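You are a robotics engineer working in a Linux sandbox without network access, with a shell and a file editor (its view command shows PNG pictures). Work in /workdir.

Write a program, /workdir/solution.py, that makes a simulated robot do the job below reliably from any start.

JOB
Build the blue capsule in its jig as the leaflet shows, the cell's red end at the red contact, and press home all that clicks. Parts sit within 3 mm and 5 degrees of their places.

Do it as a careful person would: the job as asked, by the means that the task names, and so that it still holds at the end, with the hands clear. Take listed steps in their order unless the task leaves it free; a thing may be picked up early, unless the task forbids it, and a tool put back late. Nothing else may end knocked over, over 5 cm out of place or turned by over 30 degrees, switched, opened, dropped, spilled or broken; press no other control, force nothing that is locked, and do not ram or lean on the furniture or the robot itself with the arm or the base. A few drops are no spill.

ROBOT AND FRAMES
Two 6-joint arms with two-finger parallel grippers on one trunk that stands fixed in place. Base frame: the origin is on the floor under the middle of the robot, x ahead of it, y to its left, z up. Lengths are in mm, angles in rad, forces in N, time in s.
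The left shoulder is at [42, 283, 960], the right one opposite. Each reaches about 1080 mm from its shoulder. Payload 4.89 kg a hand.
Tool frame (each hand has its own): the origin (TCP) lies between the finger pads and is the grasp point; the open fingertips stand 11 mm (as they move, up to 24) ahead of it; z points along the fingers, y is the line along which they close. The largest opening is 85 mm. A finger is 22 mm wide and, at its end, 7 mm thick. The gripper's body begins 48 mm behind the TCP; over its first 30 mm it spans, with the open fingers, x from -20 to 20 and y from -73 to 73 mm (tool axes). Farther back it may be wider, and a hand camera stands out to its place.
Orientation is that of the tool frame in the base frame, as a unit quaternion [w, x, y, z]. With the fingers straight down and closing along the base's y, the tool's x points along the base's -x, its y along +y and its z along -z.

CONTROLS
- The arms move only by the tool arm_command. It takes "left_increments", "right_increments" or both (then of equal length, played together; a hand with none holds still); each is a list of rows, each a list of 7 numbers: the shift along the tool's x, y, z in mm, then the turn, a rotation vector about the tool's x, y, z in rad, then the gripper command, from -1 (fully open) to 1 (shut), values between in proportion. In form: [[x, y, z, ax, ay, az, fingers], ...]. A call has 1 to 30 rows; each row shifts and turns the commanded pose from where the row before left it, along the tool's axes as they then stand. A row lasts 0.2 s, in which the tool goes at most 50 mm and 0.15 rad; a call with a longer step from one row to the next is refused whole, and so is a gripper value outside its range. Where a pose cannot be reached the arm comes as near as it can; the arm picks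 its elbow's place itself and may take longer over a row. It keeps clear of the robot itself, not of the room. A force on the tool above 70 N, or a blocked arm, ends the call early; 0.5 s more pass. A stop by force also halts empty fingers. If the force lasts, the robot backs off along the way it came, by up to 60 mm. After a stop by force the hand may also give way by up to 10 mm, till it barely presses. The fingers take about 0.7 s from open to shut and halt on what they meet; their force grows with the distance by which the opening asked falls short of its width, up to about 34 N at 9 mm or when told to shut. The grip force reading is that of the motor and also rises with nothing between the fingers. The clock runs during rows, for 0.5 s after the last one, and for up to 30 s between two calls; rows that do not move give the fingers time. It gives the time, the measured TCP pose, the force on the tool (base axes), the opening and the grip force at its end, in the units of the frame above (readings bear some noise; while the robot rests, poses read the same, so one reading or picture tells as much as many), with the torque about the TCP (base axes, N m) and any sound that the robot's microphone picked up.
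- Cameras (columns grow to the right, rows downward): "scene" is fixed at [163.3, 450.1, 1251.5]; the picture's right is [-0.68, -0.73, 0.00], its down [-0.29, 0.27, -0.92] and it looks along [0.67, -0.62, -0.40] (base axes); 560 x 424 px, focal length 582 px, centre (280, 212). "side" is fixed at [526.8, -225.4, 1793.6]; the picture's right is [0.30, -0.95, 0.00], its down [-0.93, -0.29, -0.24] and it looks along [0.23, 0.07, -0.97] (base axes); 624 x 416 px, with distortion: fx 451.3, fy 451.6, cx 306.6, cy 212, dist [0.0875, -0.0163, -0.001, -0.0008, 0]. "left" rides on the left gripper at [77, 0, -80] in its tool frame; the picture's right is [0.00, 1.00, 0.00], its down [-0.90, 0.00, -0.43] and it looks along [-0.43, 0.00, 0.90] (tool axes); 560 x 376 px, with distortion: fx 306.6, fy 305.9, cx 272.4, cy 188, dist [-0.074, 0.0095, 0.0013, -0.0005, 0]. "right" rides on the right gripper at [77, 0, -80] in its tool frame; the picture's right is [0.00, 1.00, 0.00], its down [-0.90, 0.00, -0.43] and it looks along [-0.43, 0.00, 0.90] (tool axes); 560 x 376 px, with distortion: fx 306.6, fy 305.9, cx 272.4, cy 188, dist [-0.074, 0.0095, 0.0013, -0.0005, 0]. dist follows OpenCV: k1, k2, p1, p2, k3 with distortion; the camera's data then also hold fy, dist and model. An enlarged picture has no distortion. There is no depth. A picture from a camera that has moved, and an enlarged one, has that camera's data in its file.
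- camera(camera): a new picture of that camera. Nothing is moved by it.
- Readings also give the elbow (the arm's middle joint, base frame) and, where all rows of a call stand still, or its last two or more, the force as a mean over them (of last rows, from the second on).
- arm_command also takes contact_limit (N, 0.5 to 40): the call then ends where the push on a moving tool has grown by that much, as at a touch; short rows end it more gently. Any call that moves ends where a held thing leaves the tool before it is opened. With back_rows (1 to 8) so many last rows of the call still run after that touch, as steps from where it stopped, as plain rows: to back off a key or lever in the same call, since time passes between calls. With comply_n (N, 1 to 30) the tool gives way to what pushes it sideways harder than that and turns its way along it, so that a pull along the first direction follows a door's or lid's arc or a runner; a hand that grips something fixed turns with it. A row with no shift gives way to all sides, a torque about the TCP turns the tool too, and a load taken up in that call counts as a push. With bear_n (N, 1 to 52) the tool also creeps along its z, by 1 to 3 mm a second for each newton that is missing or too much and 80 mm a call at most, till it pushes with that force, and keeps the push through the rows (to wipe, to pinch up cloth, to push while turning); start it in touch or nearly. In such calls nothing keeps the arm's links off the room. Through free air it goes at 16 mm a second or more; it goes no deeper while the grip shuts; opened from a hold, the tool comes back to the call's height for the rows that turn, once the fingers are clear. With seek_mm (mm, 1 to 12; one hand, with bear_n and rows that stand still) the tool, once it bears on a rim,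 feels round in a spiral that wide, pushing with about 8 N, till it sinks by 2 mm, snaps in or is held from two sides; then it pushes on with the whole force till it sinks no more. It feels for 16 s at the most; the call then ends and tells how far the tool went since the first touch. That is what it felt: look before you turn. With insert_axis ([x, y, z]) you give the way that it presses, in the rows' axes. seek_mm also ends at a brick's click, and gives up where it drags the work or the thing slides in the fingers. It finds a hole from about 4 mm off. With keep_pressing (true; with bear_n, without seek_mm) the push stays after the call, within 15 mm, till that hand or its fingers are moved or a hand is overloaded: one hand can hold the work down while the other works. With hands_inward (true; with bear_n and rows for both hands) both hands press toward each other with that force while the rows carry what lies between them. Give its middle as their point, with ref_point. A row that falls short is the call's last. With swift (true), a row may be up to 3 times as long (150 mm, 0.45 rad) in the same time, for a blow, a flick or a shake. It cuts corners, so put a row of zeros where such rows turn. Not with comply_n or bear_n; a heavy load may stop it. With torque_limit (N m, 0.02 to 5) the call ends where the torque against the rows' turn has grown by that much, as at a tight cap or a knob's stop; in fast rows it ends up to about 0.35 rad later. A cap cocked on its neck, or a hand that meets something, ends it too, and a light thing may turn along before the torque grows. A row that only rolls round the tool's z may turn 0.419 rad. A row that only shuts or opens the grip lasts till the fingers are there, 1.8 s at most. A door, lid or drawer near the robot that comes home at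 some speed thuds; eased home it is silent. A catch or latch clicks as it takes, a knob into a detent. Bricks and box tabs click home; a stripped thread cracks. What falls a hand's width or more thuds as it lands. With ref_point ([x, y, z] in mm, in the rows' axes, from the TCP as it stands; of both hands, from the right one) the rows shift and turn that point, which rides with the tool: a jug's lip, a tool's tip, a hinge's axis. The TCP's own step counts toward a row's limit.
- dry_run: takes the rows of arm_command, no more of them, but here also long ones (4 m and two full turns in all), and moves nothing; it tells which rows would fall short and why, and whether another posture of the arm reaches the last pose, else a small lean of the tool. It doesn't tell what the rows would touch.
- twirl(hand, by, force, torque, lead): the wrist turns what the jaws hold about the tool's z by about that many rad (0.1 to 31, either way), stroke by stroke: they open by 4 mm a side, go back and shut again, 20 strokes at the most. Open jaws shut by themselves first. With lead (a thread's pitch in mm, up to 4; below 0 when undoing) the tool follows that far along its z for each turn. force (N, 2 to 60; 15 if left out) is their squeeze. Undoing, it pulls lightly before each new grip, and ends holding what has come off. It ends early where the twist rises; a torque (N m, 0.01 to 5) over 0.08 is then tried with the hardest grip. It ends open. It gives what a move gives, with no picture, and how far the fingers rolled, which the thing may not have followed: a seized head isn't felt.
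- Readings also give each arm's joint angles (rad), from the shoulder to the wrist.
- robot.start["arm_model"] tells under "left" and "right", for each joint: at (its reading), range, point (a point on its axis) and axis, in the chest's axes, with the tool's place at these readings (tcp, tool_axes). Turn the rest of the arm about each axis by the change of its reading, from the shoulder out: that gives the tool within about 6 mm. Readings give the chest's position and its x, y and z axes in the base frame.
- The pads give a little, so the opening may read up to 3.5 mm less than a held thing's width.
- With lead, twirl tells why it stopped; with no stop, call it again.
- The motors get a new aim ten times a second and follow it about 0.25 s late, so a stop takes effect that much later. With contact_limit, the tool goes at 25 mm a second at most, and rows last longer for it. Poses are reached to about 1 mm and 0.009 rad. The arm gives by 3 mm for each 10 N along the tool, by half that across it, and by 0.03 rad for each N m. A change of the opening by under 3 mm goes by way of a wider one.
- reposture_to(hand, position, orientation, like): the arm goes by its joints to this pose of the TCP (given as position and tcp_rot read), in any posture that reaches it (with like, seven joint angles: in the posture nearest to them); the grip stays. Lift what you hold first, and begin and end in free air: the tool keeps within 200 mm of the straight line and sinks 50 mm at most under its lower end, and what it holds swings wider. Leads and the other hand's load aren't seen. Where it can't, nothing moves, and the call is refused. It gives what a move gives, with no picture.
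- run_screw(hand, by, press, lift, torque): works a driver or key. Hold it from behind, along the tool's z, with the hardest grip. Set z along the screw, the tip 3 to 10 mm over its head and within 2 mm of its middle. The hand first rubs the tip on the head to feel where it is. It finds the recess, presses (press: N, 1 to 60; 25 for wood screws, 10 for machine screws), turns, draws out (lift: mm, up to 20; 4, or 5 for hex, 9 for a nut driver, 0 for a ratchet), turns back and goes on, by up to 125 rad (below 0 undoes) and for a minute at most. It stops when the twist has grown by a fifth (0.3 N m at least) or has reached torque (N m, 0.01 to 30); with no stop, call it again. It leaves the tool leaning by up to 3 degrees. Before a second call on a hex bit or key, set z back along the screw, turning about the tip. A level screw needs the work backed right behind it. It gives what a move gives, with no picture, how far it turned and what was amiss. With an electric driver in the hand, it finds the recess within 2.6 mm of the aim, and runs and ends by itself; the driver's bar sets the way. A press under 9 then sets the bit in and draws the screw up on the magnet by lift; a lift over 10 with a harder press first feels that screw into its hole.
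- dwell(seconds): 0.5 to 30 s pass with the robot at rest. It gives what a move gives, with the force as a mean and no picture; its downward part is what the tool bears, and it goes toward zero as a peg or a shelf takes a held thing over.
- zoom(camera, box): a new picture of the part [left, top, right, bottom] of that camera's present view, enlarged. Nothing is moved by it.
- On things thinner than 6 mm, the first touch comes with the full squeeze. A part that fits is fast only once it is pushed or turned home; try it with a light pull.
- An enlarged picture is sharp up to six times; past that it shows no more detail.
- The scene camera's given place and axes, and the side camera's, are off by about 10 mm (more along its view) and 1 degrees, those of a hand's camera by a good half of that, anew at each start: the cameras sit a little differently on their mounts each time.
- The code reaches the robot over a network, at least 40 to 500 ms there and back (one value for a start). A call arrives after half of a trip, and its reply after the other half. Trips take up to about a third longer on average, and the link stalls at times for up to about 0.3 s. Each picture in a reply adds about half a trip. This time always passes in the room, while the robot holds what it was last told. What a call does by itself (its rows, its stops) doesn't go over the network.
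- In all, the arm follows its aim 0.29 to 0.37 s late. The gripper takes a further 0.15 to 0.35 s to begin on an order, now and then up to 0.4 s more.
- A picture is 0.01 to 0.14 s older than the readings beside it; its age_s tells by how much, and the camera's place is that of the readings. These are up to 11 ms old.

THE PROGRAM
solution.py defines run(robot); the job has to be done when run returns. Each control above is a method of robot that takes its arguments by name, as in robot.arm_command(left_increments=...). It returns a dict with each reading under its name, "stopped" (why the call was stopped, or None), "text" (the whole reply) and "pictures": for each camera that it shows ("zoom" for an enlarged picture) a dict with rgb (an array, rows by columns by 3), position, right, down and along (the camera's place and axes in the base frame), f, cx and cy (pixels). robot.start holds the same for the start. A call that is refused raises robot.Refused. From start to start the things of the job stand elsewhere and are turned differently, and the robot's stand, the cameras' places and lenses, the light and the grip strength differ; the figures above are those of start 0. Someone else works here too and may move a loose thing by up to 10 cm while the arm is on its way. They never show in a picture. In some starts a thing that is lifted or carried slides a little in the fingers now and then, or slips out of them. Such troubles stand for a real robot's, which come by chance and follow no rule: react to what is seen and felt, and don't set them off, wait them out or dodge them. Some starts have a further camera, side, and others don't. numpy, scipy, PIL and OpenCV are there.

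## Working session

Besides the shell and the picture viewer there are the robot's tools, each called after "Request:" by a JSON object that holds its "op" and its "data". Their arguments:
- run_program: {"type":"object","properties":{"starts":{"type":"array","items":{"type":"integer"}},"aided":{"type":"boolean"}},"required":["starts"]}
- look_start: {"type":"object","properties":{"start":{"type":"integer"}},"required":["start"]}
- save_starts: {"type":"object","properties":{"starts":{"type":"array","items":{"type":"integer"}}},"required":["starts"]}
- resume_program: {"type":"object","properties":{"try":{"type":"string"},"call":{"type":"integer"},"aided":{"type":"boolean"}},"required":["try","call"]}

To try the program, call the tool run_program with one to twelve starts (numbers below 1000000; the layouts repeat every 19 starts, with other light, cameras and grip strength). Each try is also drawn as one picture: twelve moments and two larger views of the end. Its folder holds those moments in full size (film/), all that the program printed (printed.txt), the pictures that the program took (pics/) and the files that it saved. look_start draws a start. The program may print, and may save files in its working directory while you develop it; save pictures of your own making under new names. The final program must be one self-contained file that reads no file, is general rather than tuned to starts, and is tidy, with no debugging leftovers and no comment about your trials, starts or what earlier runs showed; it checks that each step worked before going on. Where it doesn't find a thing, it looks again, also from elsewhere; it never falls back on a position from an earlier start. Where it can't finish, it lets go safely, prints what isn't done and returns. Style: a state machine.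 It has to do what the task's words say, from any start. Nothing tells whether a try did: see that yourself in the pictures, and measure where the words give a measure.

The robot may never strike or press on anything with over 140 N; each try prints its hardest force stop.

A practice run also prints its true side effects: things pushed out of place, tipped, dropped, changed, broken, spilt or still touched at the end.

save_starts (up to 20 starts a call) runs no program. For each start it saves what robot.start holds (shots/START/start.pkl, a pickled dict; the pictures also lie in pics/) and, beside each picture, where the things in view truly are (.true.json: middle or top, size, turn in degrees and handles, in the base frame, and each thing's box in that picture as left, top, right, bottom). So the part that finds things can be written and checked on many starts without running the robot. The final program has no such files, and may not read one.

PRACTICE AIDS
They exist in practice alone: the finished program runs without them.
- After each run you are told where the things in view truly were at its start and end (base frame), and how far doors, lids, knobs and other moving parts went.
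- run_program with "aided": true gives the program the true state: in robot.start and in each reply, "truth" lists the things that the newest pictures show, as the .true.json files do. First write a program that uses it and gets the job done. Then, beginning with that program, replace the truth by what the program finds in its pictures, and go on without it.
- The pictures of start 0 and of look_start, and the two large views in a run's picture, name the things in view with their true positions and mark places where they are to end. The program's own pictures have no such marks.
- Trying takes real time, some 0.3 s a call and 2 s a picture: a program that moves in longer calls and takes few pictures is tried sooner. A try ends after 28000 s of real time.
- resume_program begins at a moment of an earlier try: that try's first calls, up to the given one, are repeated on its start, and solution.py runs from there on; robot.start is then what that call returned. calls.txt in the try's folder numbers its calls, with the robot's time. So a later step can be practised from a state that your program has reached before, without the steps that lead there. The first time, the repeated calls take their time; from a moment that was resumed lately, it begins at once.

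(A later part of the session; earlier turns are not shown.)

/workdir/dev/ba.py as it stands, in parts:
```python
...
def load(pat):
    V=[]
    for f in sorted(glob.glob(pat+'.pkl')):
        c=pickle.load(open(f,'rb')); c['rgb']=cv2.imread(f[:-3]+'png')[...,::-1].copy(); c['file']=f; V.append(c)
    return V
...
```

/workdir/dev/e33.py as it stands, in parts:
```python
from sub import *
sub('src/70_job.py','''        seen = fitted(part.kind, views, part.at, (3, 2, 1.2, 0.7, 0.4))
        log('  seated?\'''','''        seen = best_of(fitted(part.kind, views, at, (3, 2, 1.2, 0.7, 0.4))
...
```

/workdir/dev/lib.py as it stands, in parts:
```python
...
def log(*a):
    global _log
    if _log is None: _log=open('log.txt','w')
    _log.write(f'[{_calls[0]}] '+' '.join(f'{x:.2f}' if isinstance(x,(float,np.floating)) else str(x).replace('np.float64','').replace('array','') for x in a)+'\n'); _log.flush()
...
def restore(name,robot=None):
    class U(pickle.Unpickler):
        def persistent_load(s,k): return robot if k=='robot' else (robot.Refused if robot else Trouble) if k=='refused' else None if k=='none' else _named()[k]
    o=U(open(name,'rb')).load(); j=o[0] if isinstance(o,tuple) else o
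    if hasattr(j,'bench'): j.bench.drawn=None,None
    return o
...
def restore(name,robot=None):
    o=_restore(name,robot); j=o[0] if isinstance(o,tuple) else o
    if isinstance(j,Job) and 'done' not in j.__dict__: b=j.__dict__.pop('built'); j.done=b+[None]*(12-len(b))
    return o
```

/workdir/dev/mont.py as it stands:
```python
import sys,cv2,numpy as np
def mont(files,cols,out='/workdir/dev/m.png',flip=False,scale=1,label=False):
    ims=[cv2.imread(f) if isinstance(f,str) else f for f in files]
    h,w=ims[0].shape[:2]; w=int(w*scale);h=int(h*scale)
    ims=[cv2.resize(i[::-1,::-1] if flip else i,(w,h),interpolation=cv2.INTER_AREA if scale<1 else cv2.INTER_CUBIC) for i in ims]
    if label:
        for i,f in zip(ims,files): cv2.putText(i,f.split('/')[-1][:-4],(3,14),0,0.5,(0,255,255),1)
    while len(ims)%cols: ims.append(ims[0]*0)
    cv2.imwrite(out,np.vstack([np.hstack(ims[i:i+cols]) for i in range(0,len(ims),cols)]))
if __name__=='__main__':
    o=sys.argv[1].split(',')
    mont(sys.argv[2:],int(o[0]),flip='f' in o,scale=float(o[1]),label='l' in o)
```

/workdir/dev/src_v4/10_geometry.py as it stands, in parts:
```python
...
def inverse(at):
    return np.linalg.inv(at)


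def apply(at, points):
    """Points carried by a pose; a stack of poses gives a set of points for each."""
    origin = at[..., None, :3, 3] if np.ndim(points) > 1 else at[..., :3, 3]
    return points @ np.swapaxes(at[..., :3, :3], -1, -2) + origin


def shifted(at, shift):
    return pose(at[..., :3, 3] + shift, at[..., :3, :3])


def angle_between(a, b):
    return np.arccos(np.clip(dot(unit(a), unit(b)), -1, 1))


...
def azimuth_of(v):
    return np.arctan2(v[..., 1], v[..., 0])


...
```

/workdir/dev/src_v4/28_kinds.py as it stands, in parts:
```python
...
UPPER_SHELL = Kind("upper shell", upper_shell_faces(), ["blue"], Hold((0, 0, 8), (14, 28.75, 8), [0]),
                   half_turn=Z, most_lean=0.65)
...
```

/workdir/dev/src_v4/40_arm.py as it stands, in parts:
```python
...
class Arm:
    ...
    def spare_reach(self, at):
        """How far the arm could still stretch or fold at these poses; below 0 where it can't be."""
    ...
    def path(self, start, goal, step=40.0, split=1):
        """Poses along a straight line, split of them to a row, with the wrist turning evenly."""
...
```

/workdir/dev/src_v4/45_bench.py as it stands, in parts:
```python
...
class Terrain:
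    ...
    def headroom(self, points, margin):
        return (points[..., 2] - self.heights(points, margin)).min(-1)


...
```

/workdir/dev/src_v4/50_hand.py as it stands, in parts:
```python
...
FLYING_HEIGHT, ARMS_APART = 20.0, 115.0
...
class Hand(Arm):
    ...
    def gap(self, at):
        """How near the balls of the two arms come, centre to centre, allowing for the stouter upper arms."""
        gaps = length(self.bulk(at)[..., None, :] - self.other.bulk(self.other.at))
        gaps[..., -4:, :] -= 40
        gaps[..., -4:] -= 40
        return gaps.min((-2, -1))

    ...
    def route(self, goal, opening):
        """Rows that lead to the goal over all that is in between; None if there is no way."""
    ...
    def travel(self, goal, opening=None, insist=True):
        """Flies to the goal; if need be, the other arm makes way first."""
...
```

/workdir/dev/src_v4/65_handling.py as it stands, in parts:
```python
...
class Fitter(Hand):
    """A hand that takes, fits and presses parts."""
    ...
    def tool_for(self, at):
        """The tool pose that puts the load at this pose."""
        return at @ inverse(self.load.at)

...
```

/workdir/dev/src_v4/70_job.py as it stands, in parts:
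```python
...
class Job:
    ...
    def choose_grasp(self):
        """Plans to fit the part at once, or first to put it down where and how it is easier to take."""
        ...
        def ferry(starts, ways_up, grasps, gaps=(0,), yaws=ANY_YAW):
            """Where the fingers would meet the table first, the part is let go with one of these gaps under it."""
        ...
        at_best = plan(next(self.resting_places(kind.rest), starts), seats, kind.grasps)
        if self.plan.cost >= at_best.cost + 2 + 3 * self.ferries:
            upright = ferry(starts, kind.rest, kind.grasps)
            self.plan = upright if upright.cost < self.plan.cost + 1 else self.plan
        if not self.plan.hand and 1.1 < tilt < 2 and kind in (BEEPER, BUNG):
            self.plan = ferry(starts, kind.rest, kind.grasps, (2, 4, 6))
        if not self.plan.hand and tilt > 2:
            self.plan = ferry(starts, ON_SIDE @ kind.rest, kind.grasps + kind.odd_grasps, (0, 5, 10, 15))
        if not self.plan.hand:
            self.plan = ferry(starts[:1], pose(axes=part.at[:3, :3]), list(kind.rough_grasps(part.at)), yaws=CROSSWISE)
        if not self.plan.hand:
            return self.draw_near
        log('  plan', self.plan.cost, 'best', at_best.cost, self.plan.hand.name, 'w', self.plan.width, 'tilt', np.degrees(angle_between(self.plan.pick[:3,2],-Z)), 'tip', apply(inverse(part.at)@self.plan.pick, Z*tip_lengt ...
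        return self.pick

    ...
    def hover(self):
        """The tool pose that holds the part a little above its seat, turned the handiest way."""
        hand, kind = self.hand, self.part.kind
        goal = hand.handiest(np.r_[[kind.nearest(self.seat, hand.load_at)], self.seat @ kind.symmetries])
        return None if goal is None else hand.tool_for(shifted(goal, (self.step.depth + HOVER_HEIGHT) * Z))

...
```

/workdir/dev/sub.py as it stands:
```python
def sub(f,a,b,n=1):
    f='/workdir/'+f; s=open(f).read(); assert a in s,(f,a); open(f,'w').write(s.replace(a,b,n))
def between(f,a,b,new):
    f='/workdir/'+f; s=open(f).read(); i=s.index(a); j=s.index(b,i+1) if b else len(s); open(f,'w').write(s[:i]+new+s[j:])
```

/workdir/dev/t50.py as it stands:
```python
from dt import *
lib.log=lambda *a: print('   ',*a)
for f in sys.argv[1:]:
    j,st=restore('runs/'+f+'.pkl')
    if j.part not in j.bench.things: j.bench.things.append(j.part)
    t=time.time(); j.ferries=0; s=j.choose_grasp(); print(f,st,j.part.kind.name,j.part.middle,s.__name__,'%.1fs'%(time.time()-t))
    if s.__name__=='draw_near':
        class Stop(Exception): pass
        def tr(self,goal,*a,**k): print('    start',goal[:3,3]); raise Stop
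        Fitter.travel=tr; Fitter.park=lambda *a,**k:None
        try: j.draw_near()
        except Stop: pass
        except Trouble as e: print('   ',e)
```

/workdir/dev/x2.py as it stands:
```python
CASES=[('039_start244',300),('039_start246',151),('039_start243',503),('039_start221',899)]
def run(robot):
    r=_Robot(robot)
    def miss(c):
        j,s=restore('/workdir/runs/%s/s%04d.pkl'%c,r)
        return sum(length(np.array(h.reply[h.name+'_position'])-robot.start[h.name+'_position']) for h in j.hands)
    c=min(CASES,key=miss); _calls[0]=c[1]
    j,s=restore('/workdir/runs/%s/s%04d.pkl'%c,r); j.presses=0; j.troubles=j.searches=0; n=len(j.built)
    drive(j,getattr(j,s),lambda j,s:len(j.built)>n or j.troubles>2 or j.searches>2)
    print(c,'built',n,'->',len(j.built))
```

```bash
cd /workdir; cat src/40_arm.py src/50_hand.py src/45_bench.py
```

```text
# -------------------------------------------------------------------------------- arms

UPPER_ARM, FOREARM, WRIST_OFFSET, WRIST_LINK, TOOL_LENGTH = 425.0, 392.0, 134.0, 100.0, 242.0
ROLL_LIMIT = 2.98
STIFFNESS = 3.0  # N for each mm that the tool is held back
FINGERS_DOWN = axes_from(Y, -Z)


class Trouble(Exception):
    """A step did not work as it should; the job may try it again."""


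class Arm:
    """One arm with its gripper and camera: kinematics and plain moves."""

    def __init__(self, robot, name):
        self.robot, self.name = robot, name
        start = robot.start
        self.base = np.add(start["chest position"], start["arm_model"][name]["point"][0])
        self.mirror = np.array([1, 1 if name == "right" else -1, 1.0])
        self.camera = Camera(start["pictures"].get(name) or robot.camera(camera=name)["pictures"][name])
        self.bias = np.zeros(3)  # what the readings of the tool's place lack
        self.clicked = False
        self.note(start)
        self.aim = self.at.copy()
        self.asked_opening = FULL_OPENING

    def note(self, reply):
        w, x, y, z = reply[self.name + "_tcp_rot"]
        self.at = pose(reply[self.name + "_position"] + self.bias, Rotation.from_quat([x, y, z, w]).as_matrix())
        self.opening = reply[self.name + "_width"]
        self.force = np.array(reply[self.name + "_wrist_force"])
        self.clicked |= bool(re.search("heard:.*(snap|click)", reply.get("text", "")))
        self.reply = reply

    def match_readings(self, views, readings):
        """Makes the readings agree with the places of these views, but for what turns with the tool."""
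        slopes = np.concatenate([np.c_[at[:3, :3], np.eye(3)] for at in readings])
        gaps = np.concatenate([view.eye - (at @ self.camera.mount)[:3, 3] for view, at in zip(views, readings)])
        shift = np.linalg.solve(slopes.T @ slopes + np.diag([0.01] * 3 + [0] * 3), slopes.T @ gaps)[3:]
        self.bias = self.bias + shift
        self.at, self.aim = shifted(self.at, shift), shifted(self.aim, shift)

    def own_side(self, at):
        """Poses seen from the first joint, mirrored so that both arms look alike."""
        return ((at[..., :3, 3] - self.base) * self.mirror,
                at[..., :3, :3] * np.outer(self.mirror, self.mirror))

    def angles(self, at):
        """The arm's swivel and the wrist's pitch, bend and roll for these tool poses."""
        place, axes = self.own_side(at)
        centre = place - TOOL_LENGTH * axes[..., 2]
        swivel = azimuth_of(centre) - np.arcsin(
            WRIST_OFFSET / np.maximum(length(centre[..., :2]), WRIST_OFFSET))
        axes = turn(-swivel[..., None] * Z) @ axes
        pitch = np.arctan2(-axes[..., 0, 2], -axes[..., 2, 2])
        bend = np.arcsin(np.clip(axes[..., 1, 2], -1, 1))
        roll = np.arctan2(axes[..., 1, 0], axes[..., 1, 1])
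        return swivel, pitch, bend, roll

    def compose(self, position, pitch, bend, roll):
        """The tool poses at these places with these wrist angles."""
        place = (position - self.base) * self.mirror
        swivel = azimuth_of(place) - np.arcsin(np.clip(
            (WRIST_OFFSET + TOOL_LENGTH * np.sin(bend)) / length(place[..., :2]), -1, 1))
        axes = (turn(swivel[..., None] * Z) @ turn(pitch[..., None] * Y)
                @ turn(bend[..., None] * X) @ FINGERS_DOWN @ turn(roll[..., None] * Z))
        return pose(position, axes * np.outer(self.mirror, self.mirror))

    def wrist_joints(self, at):
        """Centres and axes of the three wrist joints."""
        swivel, pitch, _, _ = self.angles(at)
        across = direction(swivel + np.pi / 2) * self.mirror
        ahead = direction(swivel, np.pi / 2 + pitch) * self.mirror
        along = at[..., :3, 2]
        third = at[..., :3, 3] - TOOL_LENGTH * along
        second = third - WRIST_LINK * ahead
        return (second - 127 * across, across), (second, ahead), (third, along)

    def spare_reach(self, at):
        """How far the arm could still stretch or fold at these poses; below 0 where it can't be."""
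        swivel, pitch, bend, roll = self.angles(at)
        stretch = length(self.wrist_joints(at)[0][0] - self.base)
        easy = ((swivel < 1) & (pitch > -1.7) & (pitch < 1.2) & (bend > -0.9) & (bend < 1.15)
                & (np.abs(roll) < ROLL_LIMIT))
        folded = np.interp(stretch, [200, 300, 390, 430], [-100, 0, 8, 400])
        return np.where(easy, np.minimum(UPPER_ARM + FOREARM - 4 - stretch, folded), -1000)

    def balls(self, at):
        """Centres of balls of 45 mm radius that cover the wrist, the forearm and, the last four, the upper arm."""
        joints = self.wrist_joints(at)
        centres = [centre + step * axis for centre, axis in joints for step in (-25, 15, 55)]
        wrist, across = joints[0]
        span = wrist - self.base
        stretch = length(span)[..., None]
        part = (UPPER_ARM ** 2 - FOREARM ** 2 + stretch ** 2) / (2 * stretch)
        rise = np.sqrt(np.maximum(UPPER_ARM ** 2 - part ** 2, 0)) * self.mirror[1]
        elbow = self.base + unit(span) * part + unit(np.cross(span, across)) * rise
        centres += [wrist + (elbow - wrist) * share for share in np.linspace(0.15, 1, 6)]
        centres += [at[..., :3, 3] - back * at[..., :3, 2] for back in (150, 125)]
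        centres += [elbow + (self.base - elbow) * share + 150 * across for share in (0, 0.2, 0.4, 0.6)]
        return np.stack(centres, -2)

    def path(self, start, goal, step=40.0, split=1):
        """Poses along a straight line, split of them to a row, with the wrist turning evenly."""
        first, last = np.array(self.angles(start)[1:]), np.array(self.angles(goal)[1:])
        shift = goal[:3, 3] - start[:3, 3]
        for count in itertools.count(max(1, int(np.ceil(length(shift) / step)))):
            share = np.linspace(0, 1, count * split + 1)[:, None]
            poses = self.compose(start[:3, 3] + share * shift, *(first + share * (last - first)).T)
            turns = rotvec(poses[:-1, :3, :3].transpose(0, 2, 1) @ poses[1:, :3, :3])
            if length(turns).max() * split < 0.145 or count > 200:
                return poses[1:]

    def follow(self, poses, opening=None, **options):
        """Goes through the poses, a row each. Tells whether the way was cut short."""
        if opening is not None:
            self.asked_opening = float(np.clip(opening, 0, FULL_OPENING))
        fingers = 1 - 2 * self.asked_opening / FULL_OPENING
        for first in range(0, len(poses), 30):
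            rows, began = [], self.aim
            for goal in poses[first:first + 30]:
                step = inverse(self.aim) @ goal
                rows.append([*map(float, step[:3, 3]), *map(float, rotvec(step[:3, :3])), fingers])
                self.aim = goal
            self.note(self.robot.arm_command(**{self.name + "_increments": rows}, **options))
            if self.reply["stopped"]:
                way = unit(self.aim[:3, 3] - began[:3, 3])
                on_line = shifted(began, way * (way @ (self.at[:3, 3] - began[:3, 3])))
                straight = length(on_line[:3, 3] - self.at[:3, 3]) < 3 and "contact_limit" in options
                self.aim = on_line if straight else self.at.copy()
                return True
        return False

    def settle(self, gain=0.25):
        """In free air the tool stands where it was told to, but for a little scatter."""
        error = self.at[:3, 3] - self.aim[:3, 3]
        twist = rotvec(self.at[:3, :3] @ self.aim[:3, :3].T)
        self.aim = pose(self.aim[:3, 3] + np.where(np.abs(error) > 2.2, 0.9, gain) * error,
                        turn((0.9 if length(twist) > 0.02 else 0.3) * twist) @ self.aim[:3, :3])

    def fly(self, poses, opening=None):
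        """Goes through these poses in free air, and eases into the last."""
        poses = [self.aim, *poses]
        last = inverse(poses[-2]) @ poses[-1]
        if length(last[:3, 3]) > 8 or length(rotvec(last[:3, :3])) > 0.03:
            poses.insert(-1, poses[-2] @ pose(0.8 * last[:3, 3], turn(0.8 * rotvec(last[:3, :3]))))
        if self.follow(poses[1:] + poses[-1:], opening):
            raise Trouble(f"the {self.name} arm was stopped: {self.reply['stopped']}")
        if "out of reach" in self.reply["text"] and length(self.at[:3, 3] - self.aim[:3, 3]) > 3:
            self.aim = self.at.copy()
            raise Trouble(f"the {self.name} arm fell short of its goal")
        self.settle()

    def move(self, goal, opening=None, step=40.0):
        self.fly(self.path(self.aim, goal, step), opening)

    def feel(self, shift, limit, step=2.0):
        """Goes straight on till something pushes back this hard. Tells whether it did."""
        count = int(np.clip(np.ceil(length(shift) / step), 1, 30))
        poses = [shifted(self.aim, shift * share) for share in np.arange(1, count + 1) / count]
        return self.follow(poses, contact_limit=limit)

    def approach(self, position, limit):
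        """Feels its way to a place in legs, each of which makes up for the miss of the one before.

        Tells whether it got there.
        """
        for share, gain in ((0.45, 0.75), (0.6, 0.45), (1, 0)):
            if self.feel(share * (position - self.aim[:3, 3]), limit, step=3):
                return length(position - self.at[:3, 3]) < 2.5
            if gain:
                self.settle(gain)
        return True

    def set_fingers(self, opening):
        self.follow([self.aim], opening)

# ------------------------------------------------------------------------------- hands

FLYING_HEIGHT, ARMS_APART = 20.0, 115.0


def camera_aims(*angles):
    """Turns of a camera that put its target so many rad right of and below the picture's middle."""
    return turn(np.array([[down, -right, 0] for right, down in angles]))


CAMERA_AIMS = camera_aims((0, -0.15), (0, -0.38), (0, 0.1), (-0.45, -0.2), (0.45, -0.2))


class Hand(Arm):
    """An arm that finds its way over the bench, past the other arm and with its load."""

    def __init__(self, robot, name, bench):
        super().__init__(robot, name)
        self.bench, self.other = bench, None
        self.home = pose([480, -470, 1050] * self.mirror, FINGERS_DOWN)
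        self.load = None  # the thing in the fingers, with its pose in the tool frame
        self.load_width = 0.0

    def bulk(self, at):
        """Centres of balls that cover the hand as well as the arm."""
        hand = np.array([[0, 0, -10], [0, 40, -65], [0, -40, -65], [60, 0, -100]])
        return np.concatenate([apply(at, hand), self.balls(at)], -2)

    def gap(self, at):
        """How near the balls of the two arms come, centre to centre, allowing for the stouter upper arms."""
        gaps = length(self.bulk(at)[..., None, :] - self.other.bulk(self.other.at))
        gaps[..., -4:, :] -= 40
        gaps[..., -4:] -= 40
        return gaps.min((-2, -1))

    def headroom(self, at, openings):
        """How far all of the arm and its load stay above the things near them."""
        points = [hand_points(opening) for opening in openings]
        if self.load:
            points.append(apply(self.load.at, self.load.kind.shape.points[:200]))
        terrain, points = self.bench.terrain(), apply(at, np.concatenate(points))
        unseen = self.bench.unseen - 15 * bool(self.load)  # parts are carried low, so that they can't fall far
        return np.min([terrain.headroom(points, 15), terrain.headroom(self.balls(at), 50) - 45,
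                       points[..., 2].min(-1) - self.bench.level - unseen], 0)

    def route(self, goal, opening):
        """Rows that lead to the goal over all that is in between; None if there is no way."""
        halfway = self.path(self.aim, goal, split=2)
        halfway = halfway[len(halfway) // 2 - 1]
        detours = [shifted(at, shift * self.mirror) for at in (halfway, self.aim)
                   for shift in ((-120, 0, 0), (-240, 0, 30), (-100, -150, 60))]
        least_gap, step = min(ARMS_APART, self.gap(self.aim)) - 8, 25 if self.load else 40
        for stops in [[self.aim, goal]] + [[self.aim, detour, goal] for detour in detours]:
            way = np.concatenate([stops[:1]] + [self.path(*leg, step, 4) for leg in itertools.pairwise(stops)])
            lack = np.maximum(FLYING_HEIGHT - self.headroom(way, {self.opening, opening}), 0)
            away = np.abs(np.arange(0, len(way), 4)[:, None] - np.arange(len(way)))
            lift = (lack - 5 * np.maximum(away - 3, 0)).max(1)
            rows = shifted(way[::4], lift[:, None] * Z)
            if lift.max() < 200 and ((self.spare_reach(rows) > 0) & (self.gap(rows) > least_gap))[1:].all():
                rise = self.path(self.aim, rows[0], 20) if lift[0] > 2 else []
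                return [*rise, *rows[1:], *(self.path(rows[-1], goal, 20) if lift[-1] else [])]
        return None

    def travel(self, goal, opening=None, insist=True):
        """Flies to the goal; if need be, the other arm makes way first."""
        rows = self.route(goal, self.opening if opening is None else opening)
        if rows is not None:
            return self.fly(rows, opening)
        if not insist:
            raise Trouble(f"the {self.name} arm finds no clear way")
        self.other.park(insist=False)
        self.travel(goal, opening, insist=False)

    def park(self, insist=True):
        if length(self.aim[:3, 3] - self.home[:3, 3]) > 20:
            roll = np.clip(self.angles(self.aim)[3], -2, 2)
            self.travel(self.compose(self.home[:3, 3], *roll * Z), insist=insist)

    def vantages(self, point, distances, wish, aims=CAMERA_AIMS):
        """Poses from which the camera has a clear sight of a point, with their costs, best first.

        wish gives a cost for each pose and the direction from the point to its camera.
        """
        azimuth, slant, distance = grid(around(16), [0.02, 0.3, 0.55, 0.8, 1.05, 1.2, 1.3], distances)
        sights = direction(azimuth, slant)
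        lines = point + sights[:, None] * np.arange(35, 200, 5)[:, None]
        room = self.bench.terrain().headroom(lines, 4)
        clear = room >= min(0, room.max() - 12)
        sight, roll, aim = grid(np.flatnonzero(clear), around(16), np.arange(len(aims)))
        sights, distance = sights[sight], distance[sight]
        axes = axes_from(Y + 0.01 * X, -sights) @ turn(roll[:, None] * Z) @ aims[aim]
        tools = pose(point + sights * distance[:, None], axes) @ inverse(self.camera.mount)
        travel = (length(np.transpose(self.angles(tools)[1:]) - self.angles(self.aim)[1:])
                  + length(tools[:, :3, 3] - self.aim[:3, 3]) / 300)
        costs = (wish(tools, sights) + 2 * np.abs(np.log(distance / distances[0])) + 0.15 * travel
                 + 0.3 * angle_between(tools[:, :3, 2], -Z) ** 2 + 0.3 * angle_between(aims[aim, 2], Z))
        order = np.flatnonzero(self.spare_reach(tools) > 8)
        order = order[np.argsort(costs[order])]
        for batch in np.array_split(order, len(order) // 200 + 1):
            free = ((self.gap(tools[batch]) > ARMS_APART + 10)
                    & (self.headroom(tools[batch], [FULL_OPENING]) > FLYING_HEIGHT))
            yield from zip(costs[batch[free]], tools[batch[free]])

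    def go_and_see(self, point, distances, wish, aims=CAMERA_AIMS):
        for _, tool in itertools.islice(self.vantages(point, distances, wish, aims), 0, 200, 8):
            rows = self.route(tool, FULL_OPENING)
            if rows:
                return self.fly(rows, FULL_OPENING)
        raise Trouble(f"the {self.name} camera can't get a sight of {np.round(point)}")

    def picture(self, box):
        picture = self.robot.zoom(camera=self.name, box=[float(side) for side in box])["pictures"]["zoom"]
        hands = [apply(hand.at, gripper_triangles(hand.opening)) for hand in (self, self.other)]
        return View(self.camera, picture, np.concatenate(hands))

    def faces(self, point):
        return angle_between(apply(inverse(self.at @ self.camera.mount), point), Z) < 0.6

    def look(self, point, span, lights=PLAIN):
        """A picture of what lies round a point, span mm high."""
        view = self.picture(self.camera.box(self.at, point, span))
        view.lights = lights
        return view
# ------------------------------------------------------------------------------- bench

USUAL_LEVEL = 750.0  # a workbench's usual height, for the first look only


class Terrain:
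    """The height of whatever stands on the table, for each square mm."""

    CORNER, SIZE = np.array([450, -950]), np.array([900, 1600])

    def __init__(self, level, clouds):
        heights = np.full(self.SIZE.prod(), level, np.float32)
        for cloud in clouds:
            np.maximum.at(heights, self.cells(cloud), cloud[:, 2].astype(np.float32))
        self.maps = {0: heights.reshape(self.SIZE)}

    def cells(self, points):
        rows, columns = (np.clip(points[..., i] - (self.CORNER[i] - 0.5), 0, self.SIZE[i] - 1).astype(np.int32)
                         for i in (0, 1))
        return rows * self.SIZE[1] + columns

    def heights(self, points, margin):
        """The greatest height within margin mm of each point."""
        if margin not in self.maps:
            form = cv2.MORPH_ELLIPSE if margin < 25 else cv2.MORPH_RECT
            self.maps[margin] = cv2.dilate(self.maps[0], cv2.getStructuringElement(form, (2 * margin + 1,) * 2))
        return self.maps[margin].take(self.cells(points))

    def headroom(self, points, margin):
        return (points[..., 2] - self.heights(points, margin)).min(-1)


class Bench:
    """What is known of the table: its level, the leaflet, and the things on it."""

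    def __init__(self):
        self.level = USUAL_LEVEL
        self.unseen = 65.0  # how tall the things may be that are not known
        self.table = np.zeros((0, 2))  # an outline round all that has been seen to stand on it
        self.leaflet = None
        self.things = []
        self.drawn = None, None

    def extend_table(self):
        corners = [apply(thing.at, thing.kind.shape.corners)[:, :2] for thing in self.things if thing.grade > 0.6]
        self.table = cv2.convexHull(np.concatenate([self.table] + corners, dtype=np.float32))[:, 0]

    def bears(self, points):
        """Which of these points are known to lie over the table."""
        return np.array([cv2.pointPolygonTest(self.table, (x, y), False) > 0 for x, y, _ in points], bool)

    def solids(self, but=()):
        solids = [(thing.kind.shape, thing.at) for thing in self.things if thing not in but]
        return solids + [(self.leaflet, pose())] * (self.leaflet not in (None, *but))

    def terrain(self, but=()):
        solids = self.solids(but)
        key = [self.level] + [(id(shape), at.tobytes()) for shape, at in solids]
        if key != self.drawn[0]:
            self.drawn = key, Terrain(key[0], [apply(at, shape.cloud) for shape, at in solids])
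        return self.drawn[1]

    def screen(self, views, place, radius, but=()):
        """Tells the views which known things may hide what lies round a place."""
        for view in views:
            line = np.linspace(place, view.eye, 60)
            view.screens = np.concatenate([view.hands] + [
                apply(at, shape.triangles) - Z for shape, at in self.solids(but)
                if length(line - apply(at, shape.middle)).min() < radius + shape.radius])
        return views
```

```bash
cd /workdir; ls runs/042_start264/pics | grep png | awk -F_ '$1>=365 && $1<=410' | tr '\n' ' '; python3 dev/mont.py "4,0.55,l" $(ls runs/042_start264/pics/*.png | awk -F/ '{split($NF,a,"_"); if (a[1]>=370 && a[1]<=393) print}'); cp dev/m.png dev/m2.png; python3 dev/mont.py "3,0.8,l" runs/042_start264/film/0{7,8,9}*.png
```

```text
366_zoom.png 367_zoom.png 371_zoom.png 372_zoom.png 385_zoom.png 387_zoom.png 389_zoom.png 393_zoom.png 401_zoom.png 402_zoom.png 
```

View /workdir/dev/m2.png

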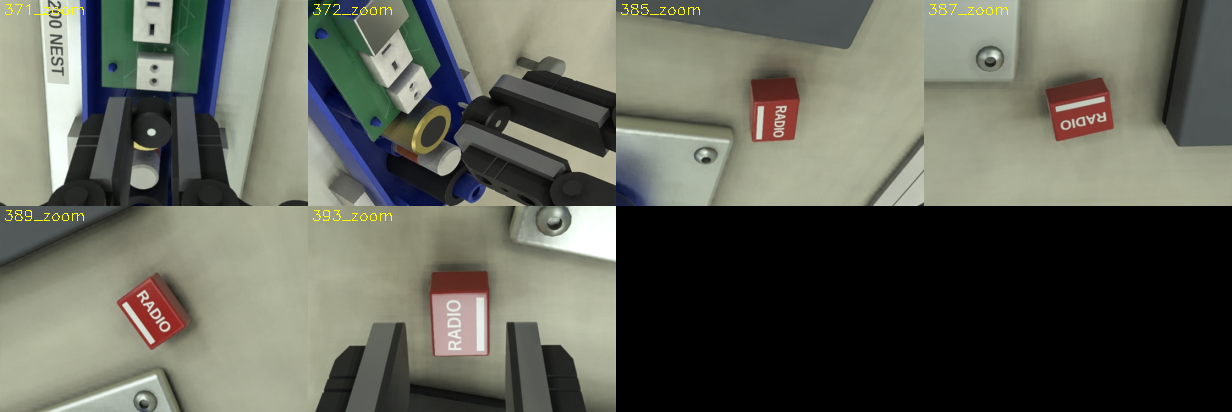

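View /workdir/dev/m.png

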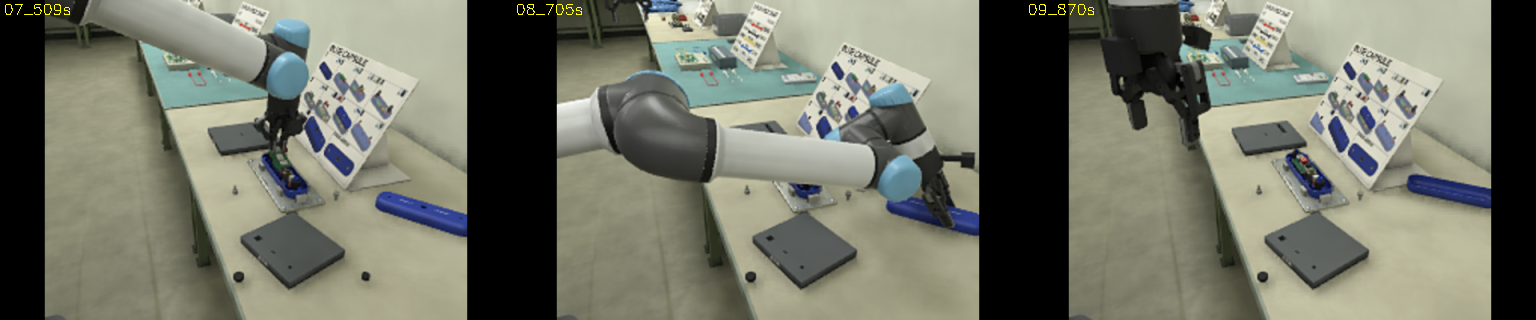

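```bash
cd /workdir; python3 dev/mont.py "4,0.55,l" $(ls runs/042_start264/pics/*.png | awk -F/ '{split($NF,a,"_"); if (a[1]>=410 && a[1]<=445) print}' | head -8)
```

```text
(no output)
```

View /workdir/dev/m.png

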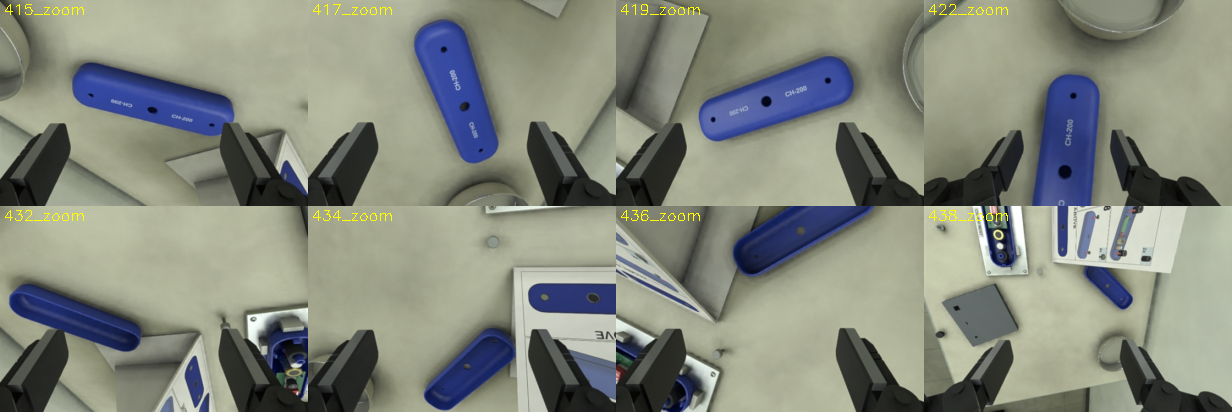

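```bash
cd /workdir; export OMP_NUM_THREADS=1; cat > dev/t53.py <<'E'
from dt import *
import glob,re
lib.log=lambda *a: None
out=[]
class Stop(Exception): pass
def fly(self,poses,opening=None):
    if self.load:
        P=np.array([self.aim,*poses]); h=apply(P@self.load.at,self.load.kind.shape.corners)[...,2].min(1)-self.bench.level
        out.append((round(h.max()),round(h.mean()),len(P),self.load.kind.name,cur)); raise Stop
    self.at=self.aim=poses[-1]
Fitter.fly=fly
for lg in sorted(sum((glob.glob(f'runs/{p}*/log.txt') for p in sys.argv[1:]),[])):
    for m in re.finditer(r'\[(\d+)\] STATE (carry|set_down) ',open(lg).read()):
        cur=f'{lg[:-8]}/s{int(m[1]):04d}.pkl'
        try: j,st=restore(cur)
        except Exception as e: continue
        if st!=m[2]: continue
        cur=cur+' '+st
        try: getattr(j,st)()
        except Stop: pass
        except Exception as e: print(cur,e)
out.sort(reverse=True)
print(len(out),'max pct',np.percentile([o[0] for o in out],[10,50,75,90,97]),'mean',np.percentile([o[1] for o in out],[10,50,75,90,97]),'rows',np.mean([o[2] for o in out]))
for o in out[:25]: print(*o)
E
time python3 dev/t53.py 034 035 037
```

```text
662 max pct [48. 75. 79. 85. 88.] mean [42. 53. 58. 63. 71.] rows 16.493957703927492
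146 86 21 upper shell runs/035_start196/s0620.pkl carry
144 84 22 upper shell runs/034_start177/s0558.pkl carry
140 81 22 upper shell runs/037_start215/s0649.pkl carry
94 65 15 rubber bung runs/037_start225/s0738.pkl carry
93 72 5 cell runs/037_start214/s0197.pkl carry
93 72 5 cell runs/037_start214/s0186.pkl carry
93 69 13 rubber bung runs/035_start198/s0918.pkl carry
93 63 17 rubber bung runs/035_start197/s0737.pkl carry
93 63 17 rubber bung runs/034_start190/s0698.pkl carry
92 66 8 push pin runs/034_start185/s0888.pkl carry
92 61 19 rubber bung runs/034_start184/s0913.pkl carry
92 60 20 rubber bung runs/037_start218/s0897.pkl carry
90 66 9 rubber bung runs/035_start200/s0876.pkl carry
90 63 9 push pin runs/035_start193/s0953.pkl carry
90 62 9 push pin runs/035_start201/s0594.pkl carry
90 62 9 push pin runs/034_start188/s0643.pkl carry
89 59 15 rubber bung runs/037_start215/s1231.pkl set_down
89 56 19 push pin runs/035_start193/s0981.pkl set_down
88 67 10 push pin runs/037_start218/s0678.pkl carry
88 64 10 rubber bung runs/037_start215/s1077.pkl carry
88 64 10 rubber bung runs/034_start177/s0643.pkl carry
88 63 11 rubber bung runs/035_start195/s1017.pkl set_down
88 61 10 rubber bung runs/035_start198/s0922.pkl set_down
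88 61 10 rubber bung runs/035_start195/s1090.pkl carry
88 61 10 push pin runs/037_start217/s0705.pkl carry
real	2m5.655s
user	1m37.654s
sys	0m2.855s
```

```bash
cd /workdir; export OMP_NUM_THREADS=1; cat > dev/t54.py <<'E'
from dt import *
lib.log=lambda *a: None
def show(h,poses):
    P=np.array([h.aim,*poses]); L=P@h.load.at
    for i,(p,l) in enumerate(zip(P,L)): print(i,l[:3,3].round(),round(np.degrees(azimuth_of(l[:3,0]))),round(np.degrees(angle_between(l[:3,2],Z))),round(float(h.headroom(p,[h.opening]))))
for f in sys.argv[1:]:
    j,st=restore('runs/'+f+'.pkl'); print(f,st); print(j.bench.leaflet.corners.round())
    if st=='draw_near':
        j.ferries=0; j.choose_grasp(); h=j.plan.hand; p=j.part
        h.at=h.aim=j.plan.pick; h.opening=j.plan.width; h.load=p; j.bench.things.remove(p); p.at=inverse(h.at)@p.at; h.at=h.aim=shifted(h.aim,15*Z)
        h.other.at=h.other.home
        show(h,h.route(h.tool_for(shifted(j.plan.goal,12*Z)),h.opening))
    else:
        h=j.hand; show(h,h.route(j.hover(),h.opening))
E
python3 dev/t54.py 034_start188/s0499 035_start196/s0620; grep -n -A32 "^def leaflet_shape" src/55_scout.py
```

```text
034_start188/s0499 draw_near
[[ 927. -313.  740.]
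 [ 942.  165.  740.]
 [1092. -319. 1024.]
 [1107.  159. 1024.]]
0 [1042. -427.  754.] -51 0 -26
1 [1042. -427.  773.] -51 0 -7
2 [1042. -427.  792.] -51 0 12
3 [1042. -427.  811.] -51 0 31
4 [1042. -427.  830.] -51 0 50
5 [1042. -427.  849.] -51 0 69
6 [1042. -427.  868.] -51 0 88
7 [1042. -427.  887.] -51 0 106
8 [1042. -427.  906.] -51 0 125
9 [1033. -414.  919.] -57 5 27
10 [1024. -401.  921.] -63 11 20
11 [1015. -389.  921.] -68 16 27
12 [1006. -377.  913.] -73 21 22
13 [ 998. -366.  914.] -79 26 20
14 [ 989. -355.  913.] -84 30 29
15 [ 980. -345.  903.] -90 35 30
16 [ 972. -335.  891.] -96 39 32
17 [ 963. -326.  876.] -102 43 31
18 [ 954. -317.  863.] -109 46 31
19 [ 944. -309.  860.] -116 49 22
20 [ 935. -301.  864.] -125 52 22
21 [ 925. -294.  867.] -135 54 21
22 [ 915. -286.  868.] -146 55 20
23 [ 904. -279.  881.] -159 57 31
24 [ 893. -272.  894.] -173 57 31
25 [ 882. -266.  894.] 174 57 20
26 [ 871. -259.  893.] 161 57 21
27 [ 859. -252.  891.] 150 56 25
28 [ 846. -245.  884.] 140 54 22
29 [ 833. -238.  879.] 132 52 23
30 [ 820. -230.  873.] 124 50 33
31 [ 807. -222.  857.] 118 47 29
32 [ 793. -214.  845.] 112 44 24
33 [ 779. -205.  838.] 106 40 23
34 [ 765. -196.  831.] 100 36 24
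35 [ 750. -187.  824.] 95 31 24
36 [ 735. -177.  817.] 89 27 24
37 [ 720. -166.  811.] 84 22 24
38 [ 705. -155.  804.] 78 17 23
39 [ 690. -144.  798.] 73 11 23
40 [ 675. -132.  793.] 67 6 23
41 [ 660. -120.  789.] 61 0 22
42 [ 660. -120.  771.] 61 0 4
43 [ 660. -120.  752.] 61 0 -15
035_start196/s0620 carry
[[ 943. -472.  740.]
 [1026.    9.  740.]
 [1105. -500. 1026.]
 [1188.  -19. 1026.]]
0 [ 938. -606.  753.] -5 1 -14
1 [ 938. -606.  773.] -5 1 6
2 [ 938. -606.  793.] -5 1 26
3 [ 938. -606.  812.] -5 1 45
4 [ 930. -584.  835.] 1 1 68
5 [ 922. -561.  858.] 6 1 91
6 [ 914. -539.  878.] 12 1 111
7 [ 905. -516.  884.] 18 0 23
8 [ 897. -494.  886.] 24 0 40
9 [ 889. -471.  870.] 30 0 51
10 [ 881. -448.  853.] 35 0 62
11 [ 873. -426.  835.] 41 0 68
12 [ 864. -403.  818.] 47 0 51
13 [ 856. -381.  801.] 53 0 34
14 [ 848. -358.  812.] 59 0 23
15 [ 840. -336.  815.] 65 0 21
16 [ 832. -313.  816.] 72 0 22
17 [ 823. -290.  815.] 78 0 21
18 [ 815. -268.  817.] 84 0 22
19 [ 807. -245.  817.] 90 0 30
20 [ 807. -245.  799.] 90 0 12
40:def leaflet_shape(points, level):
41-    """The leaflet is the one tall thing near the work: a leaning sheet on a stand."""
42-    points = points[(points[:, 2] > level + 30) & within(points, WORK_AREA + [[0, 0], [250, 0]])]
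43-    if len(points) < 20:
44-        raise Trouble("the leaflet is not in sight")
45-    a, b, c = points[np.random.default_rng(0).integers(len(points), size=(3, 500))]
46-    normals = unit(np.cross(b - a, c - a))
47-    flat = (np.abs(dot(points - a[:, None], normals[:, None])) < 8) & (length(normals[:, :2]) > 0.7)[:, None]
48-    points = points[flat[flat.sum(1).argmax()]]
49-    points = points[cKDTree(points).query(points, 3)[0][:, -1] < 60]
50-    if len(points) < 20:
51-        raise Trouble("the leaflet is not in sight")
52-    normal = np.linalg.svd(points - points.mean(0))[2][-1]
53-    sheet = pose(points.mean(0), axes_from(Z, normal * -np.sign(normal[0])))
54-    across, up, _ = apply(inverse(sheet), points).T
55-    foot = (level - sheet[2, 3]) / sheet[2, 1]
56-    left, right, top = across.min() - 25, across.max() + 25, up.max() + 25
57-    faces = box("white", (left + right) / 2, (foot + top) / 2, (right - left) / 2, (top - foot) / 2, -1, 0)
58-    return Shape([(apply(sheet, corners), paint) for corners, paint in faces[-1:]])
59-
60-
61-def blobs(view, paint, smallest, largest, level, narrowest=1):
62-    """The middle pixels of the patches of a paint whose area, in square mm, is in this range."""
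63-    mask = likeness(view.tones(view.image[::2, ::2] / np.float32(256)), PAINT[paint]) > 0.5
64-    mask[mask] = view.inside(2 * np.argwhere(mask)[:, ::-1])
65-    mask = cv2.morphologyEx(mask.astype(np.uint8), cv2.MORPH_OPEN, np.ones((narrowest, narrowest)))
66-    _, _, stats, middles = cv2.connectedComponentsWithStats(mask)
67-    middles, areas = 2 * middles[1:], 4.0 * stats[1:, cv2.CC_STAT_AREA]
68-    areas *= (apply(inverse(view.at), view.on_level(middles, level))[:, 2] / view.focal) ** 2
69-    middles = middles[(areas > smallest) & (areas < largest)]
70-    return middles[view.shows(view.on_level(middles, level))]
71-
72-
```

```bash
cd /workdir; export OMP_NUM_THREADS=1; cat > dev/e34.py <<'E'
from sub import *
sub('src/70_job.py','''        if not self.plan.hand:
            self.plan = ferry(starts[:1]''','''        if not self.plan.hand and kind is not UPPER_SHELL:
            self.plan = ferry(starts[:1]''')
between('src/50_hand.py','    def route(self','    def travel(','''    def route(self, goal, opening, most_lift=200):
        """Rows that lead to the goal over all that is in between; None if there is no way."""
        halfway = self.path(self.aim, goal, split=2)
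        halfway = halfway[len(halfway) // 2 - 1]
        detours = [shifted(at, shift * self.mirror) for at in (halfway, self.aim)
                   for shift in ((-120, 0, 0), (-240, 0, 30), (-100, -150, 60))]
        least_gap, step = min(ARMS_APART, self.gap(self.aim)) - 8, 25 if self.load else 40
        for stops in [[self.aim, goal]] + [[self.aim, detour, goal] for detour in detours]:
            way = np.concatenate([stops[:1]] + [self.path(*leg, step, 4) for leg in itertools.pairwise(stops)])
            lack = np.maximum(FLYING_HEIGHT - self.headroom(way, {self.opening, opening}), 0)
            away = np.abs(np.arange(0, len(way), 4)[:, None] - np.arange(len(way)))
            lift = (lack - 5 * np.maximum(away - 3, 0)).max(1)
            rows = shifted(way[::4], lift[:, None] * Z)
            if lift.max() < most_lift and ((self.spare_reach(rows) > 0) & (self.gap(rows) > least_gap))[1:].all():
                rise = self.path(self.aim, rows[0], 20) if lift[0] > 2 else []
                return [*rise, *rows[1:], *(self.path(rows[-1], goal, 20) if lift[-1] else [])]
        return None

''')
sub('src/50_hand.py','''        """Flies to the goal; if need be, the other arm makes way first."""
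        rows = self.route(goal, self.opening if opening is None else opening)
        if rows is not None:
            return self.fly(rows, opening)
''','''        """Flies to the goal, with a load rather round tall things than over them. The other arm makes way."""
        for most_lift in (85, 200) if self.load else (200,):
            rows = self.route(goal, self.opening if opening is None else opening, most_lift)
            if rows is not None:
                return self.fly(rows, opening)
''')
E
cd dev; python3 e34.py; cd ..; bash dev/build.sh dev/harness.py dev/x2.py
cat > dev/t55.py <<'E'
from dt import *
lib.log=lambda *a: None
class Stop(Exception): pass
def fly(self,poses,opening=None):
    if self.load:
        P=np.array([self.aim,*poses]); print((P@self.load.at)[::2,:3,3].round().tolist()); raise Stop
    self.at=self.aim=poses[-1]
Fitter.fly=fly
for f in sys.argv[1:]:
    j,st=restore('runs/'+f+'.pkl')
    try: getattr(j,st)()
    except Stop: pass
E
python3 dev/t55.py 035_start196/s0620 034_start177/s0558 037_start215/s0649 037_start225/s0738 037_start214/s0197 035_start198/s0918 037_start215/s1231; python3 dev/t50.py 034_start188/s0499 032_start169/s0367 | cut -c1-200
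```

```text
[[938.0, -606.0, 753.0], [938.0, -606.0, 787.0], [904.0, -573.0, 789.0], [871.0, -541.0, 789.0], [837.0, -508.0, 789.0], [803.0, -475.0, 789.0], [769.0, -442.0, 798.0], [759.0, -403.0, 817.0], [773.0, -358.0, 812.0], [787.0, -313.0, 816.0], [800.0, -268.0, 816.0], [807.0, -245.0, 799.0]]
[[939.0, -607.0, 754.0], [939.0, -607.0, 788.0], [906.0, -574.0, 789.0], [872.0, -541.0, 790.0], [839.0, -508.0, 791.0], [805.0, -475.0, 792.0], [771.0, -442.0, 801.0], [761.0, -403.0, 818.0], [774.0, -358.0, 816.0], [788.0, -313.0, 818.0], [801.0, -268.0, 819.0], [807.0, -246.0, 800.0]]
[[941.0, -607.0, 754.0], [941.0, -607.0, 788.0], [907.0, -575.0, 790.0], [873.0, -542.0, 791.0], [840.0, -509.0, 792.0], [806.0, -476.0, 792.0], [772.0, -443.0, 800.0], [762.0, -404.0, 819.0], [775.0, -358.0, 817.0], [789.0, -313.0, 819.0], [802.0, -268.0, 819.0], [808.0, -246.0, 800.0]]
[[937.0, -492.0, 754.0], [937.0, -492.0, 787.0], [932.0, -447.0, 791.0], [926.0, -402.0, 791.0], [921.0, -356.0, 824.0], [915.0, -311.0, 833.0], [910.0, -266.0, 826.0], [907.0, -244.0, 820.0]]
[[907.0, -139.0, 824.0], [907.0, -139.0, 824.0], [907.0, -139.0, 801.0]]
[[793.0, -311.0, 767.0], [799.0, -290.0, 791.0], [812.0, -247.0, 791.0], [825.0, -203.0, 818.0], [838.0, -160.0, 833.0], [851.0, -117.0, 824.0], [857.0, -95.0, 820.0]]
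[[888.0, -221.0, 770.0], [888.0, -221.0, 804.0], [865.0, -214.0, 835.0], [818.0, -201.0, 844.0], [772.0, -187.0, 844.0], [726.0, -174.0, 824.0], [680.0, -160.0, 802.0], [680.0, -160.0, 767.0]]
034_start188/s0499 draw_near upper shell [1041.916 -426.548  752.144] draw_near 0.5s
      rake -3.097795867508839 [-1.     0.006 -0.   ] 80.0 14 8 0.0 0.0
    start [1093.182 -426.879  806.971]
032_start169/s0367 draw_near upper shell [1041.719 -428.193  752.637] draw_near 0.2s
      rake -3.100540231136044 [-1.     0.008 -0.   ] 80.0 14 8 0.0 0.0
    start [1093.002 -428.627  807.503]
```

Request:
{"op": "resume_program", "data": {"try": "039_start221", "call": 899}}

```text
start 221: the program ran to its end; ended at 1567 s after 37 calls; force stops 0; side effects: none; picture: runs/043_start221/film.png
truly, at the start (base frame, mm): rubber buffer middle [926.0, 105.0, 776.0], turned 170.0 degrees; rubber buffer middle [973.0, 115.0, 758.0], turned -9.0 degrees; brass sensor middle [745.0, -242.0, 757.0], turned -76.0 degrees; drying cartridge middle [707.0, 126.0, 758.0], turned 75.0 degrees; logger board middle [851.0, -542.0, 747.0], turned -79.0 degrees; green cell middle [712.0, -104.0, 749.0], turned -24.0 degrees; radio module middle [759.0, 222.0, 748.0], turned 167.0 degrees; beeper module middle [969.0, -321.0, 748.0], turned -167.0 degrees; upper shell middle [989.0, -426.0, 753.0], turned 0.0 degrees; push pin middle [765.0, 7.0, 751.0], turned -53.0 degrees; push pin middle [720.0, -180.0, 751.0], turned -78.0 degrees; rubber bung middle [769.0, -294.0, 747.0], turned 25.0 degrees; lower shell middle [858.0, -145.0, 771.0], turned -90.0 degrees; kitting block middle [788.0, -390.0, 749.0], turned -90.0 degrees; kitting block middle [838.0, 120.0,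 749.0], turned -90.0 degrees
truly, at the end (base frame, mm): rubber buffer middle [859.0, -220.0, 769.0], turned -31.0 degrees; rubber buffer middle [858.0, -71.0, 769.0], turned -68.0 degrees; brass sensor middle [859.0, -174.0, 768.0], turned -6.0 degrees; drying cartridge middle [858.0, -198.0, 769.0], turned 138.0 degrees; logger board middle [858.0, -122.0, 782.0], turned -90.0 degrees; green cell middle [858.0, -121.0, 763.0], turned -90.0 degrees; radio module middle [858.0, -124.0, 786.0], turned -90.0 degrees; beeper module middle [864.0, -148.0, 791.0], turned -168.0 degrees; upper shell middle [859.0, -145.0, 788.0], turned 90.0 degrees; push pin middle [858.0, -71.0, 799.0], turned -58.0 degrees; push pin middle [858.0, -219.0, 798.0], turned -53.0 degrees; rubber bung middle [859.0, -145.0, 805.0], turned 33.0 degrees; lower shell middle [858.0, -145.0, 771.0], turned -90.0 degrees; capsule leaflet middle [1134.0, -95.0, 873.0], turned -80.0 degrees; kitting block middle [788.0, -390.0, 749.0], turned -90.0 degrees; kitting block middle [838.0, 120.0, 749.0], turned -90.0 degrees
check: the rubber bung is not seen in its seat
check: the rubber bung is not seen in its seat
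check: the rubber bung is not seen in its seat
('039_start221', 899) built 11 -> 11
```

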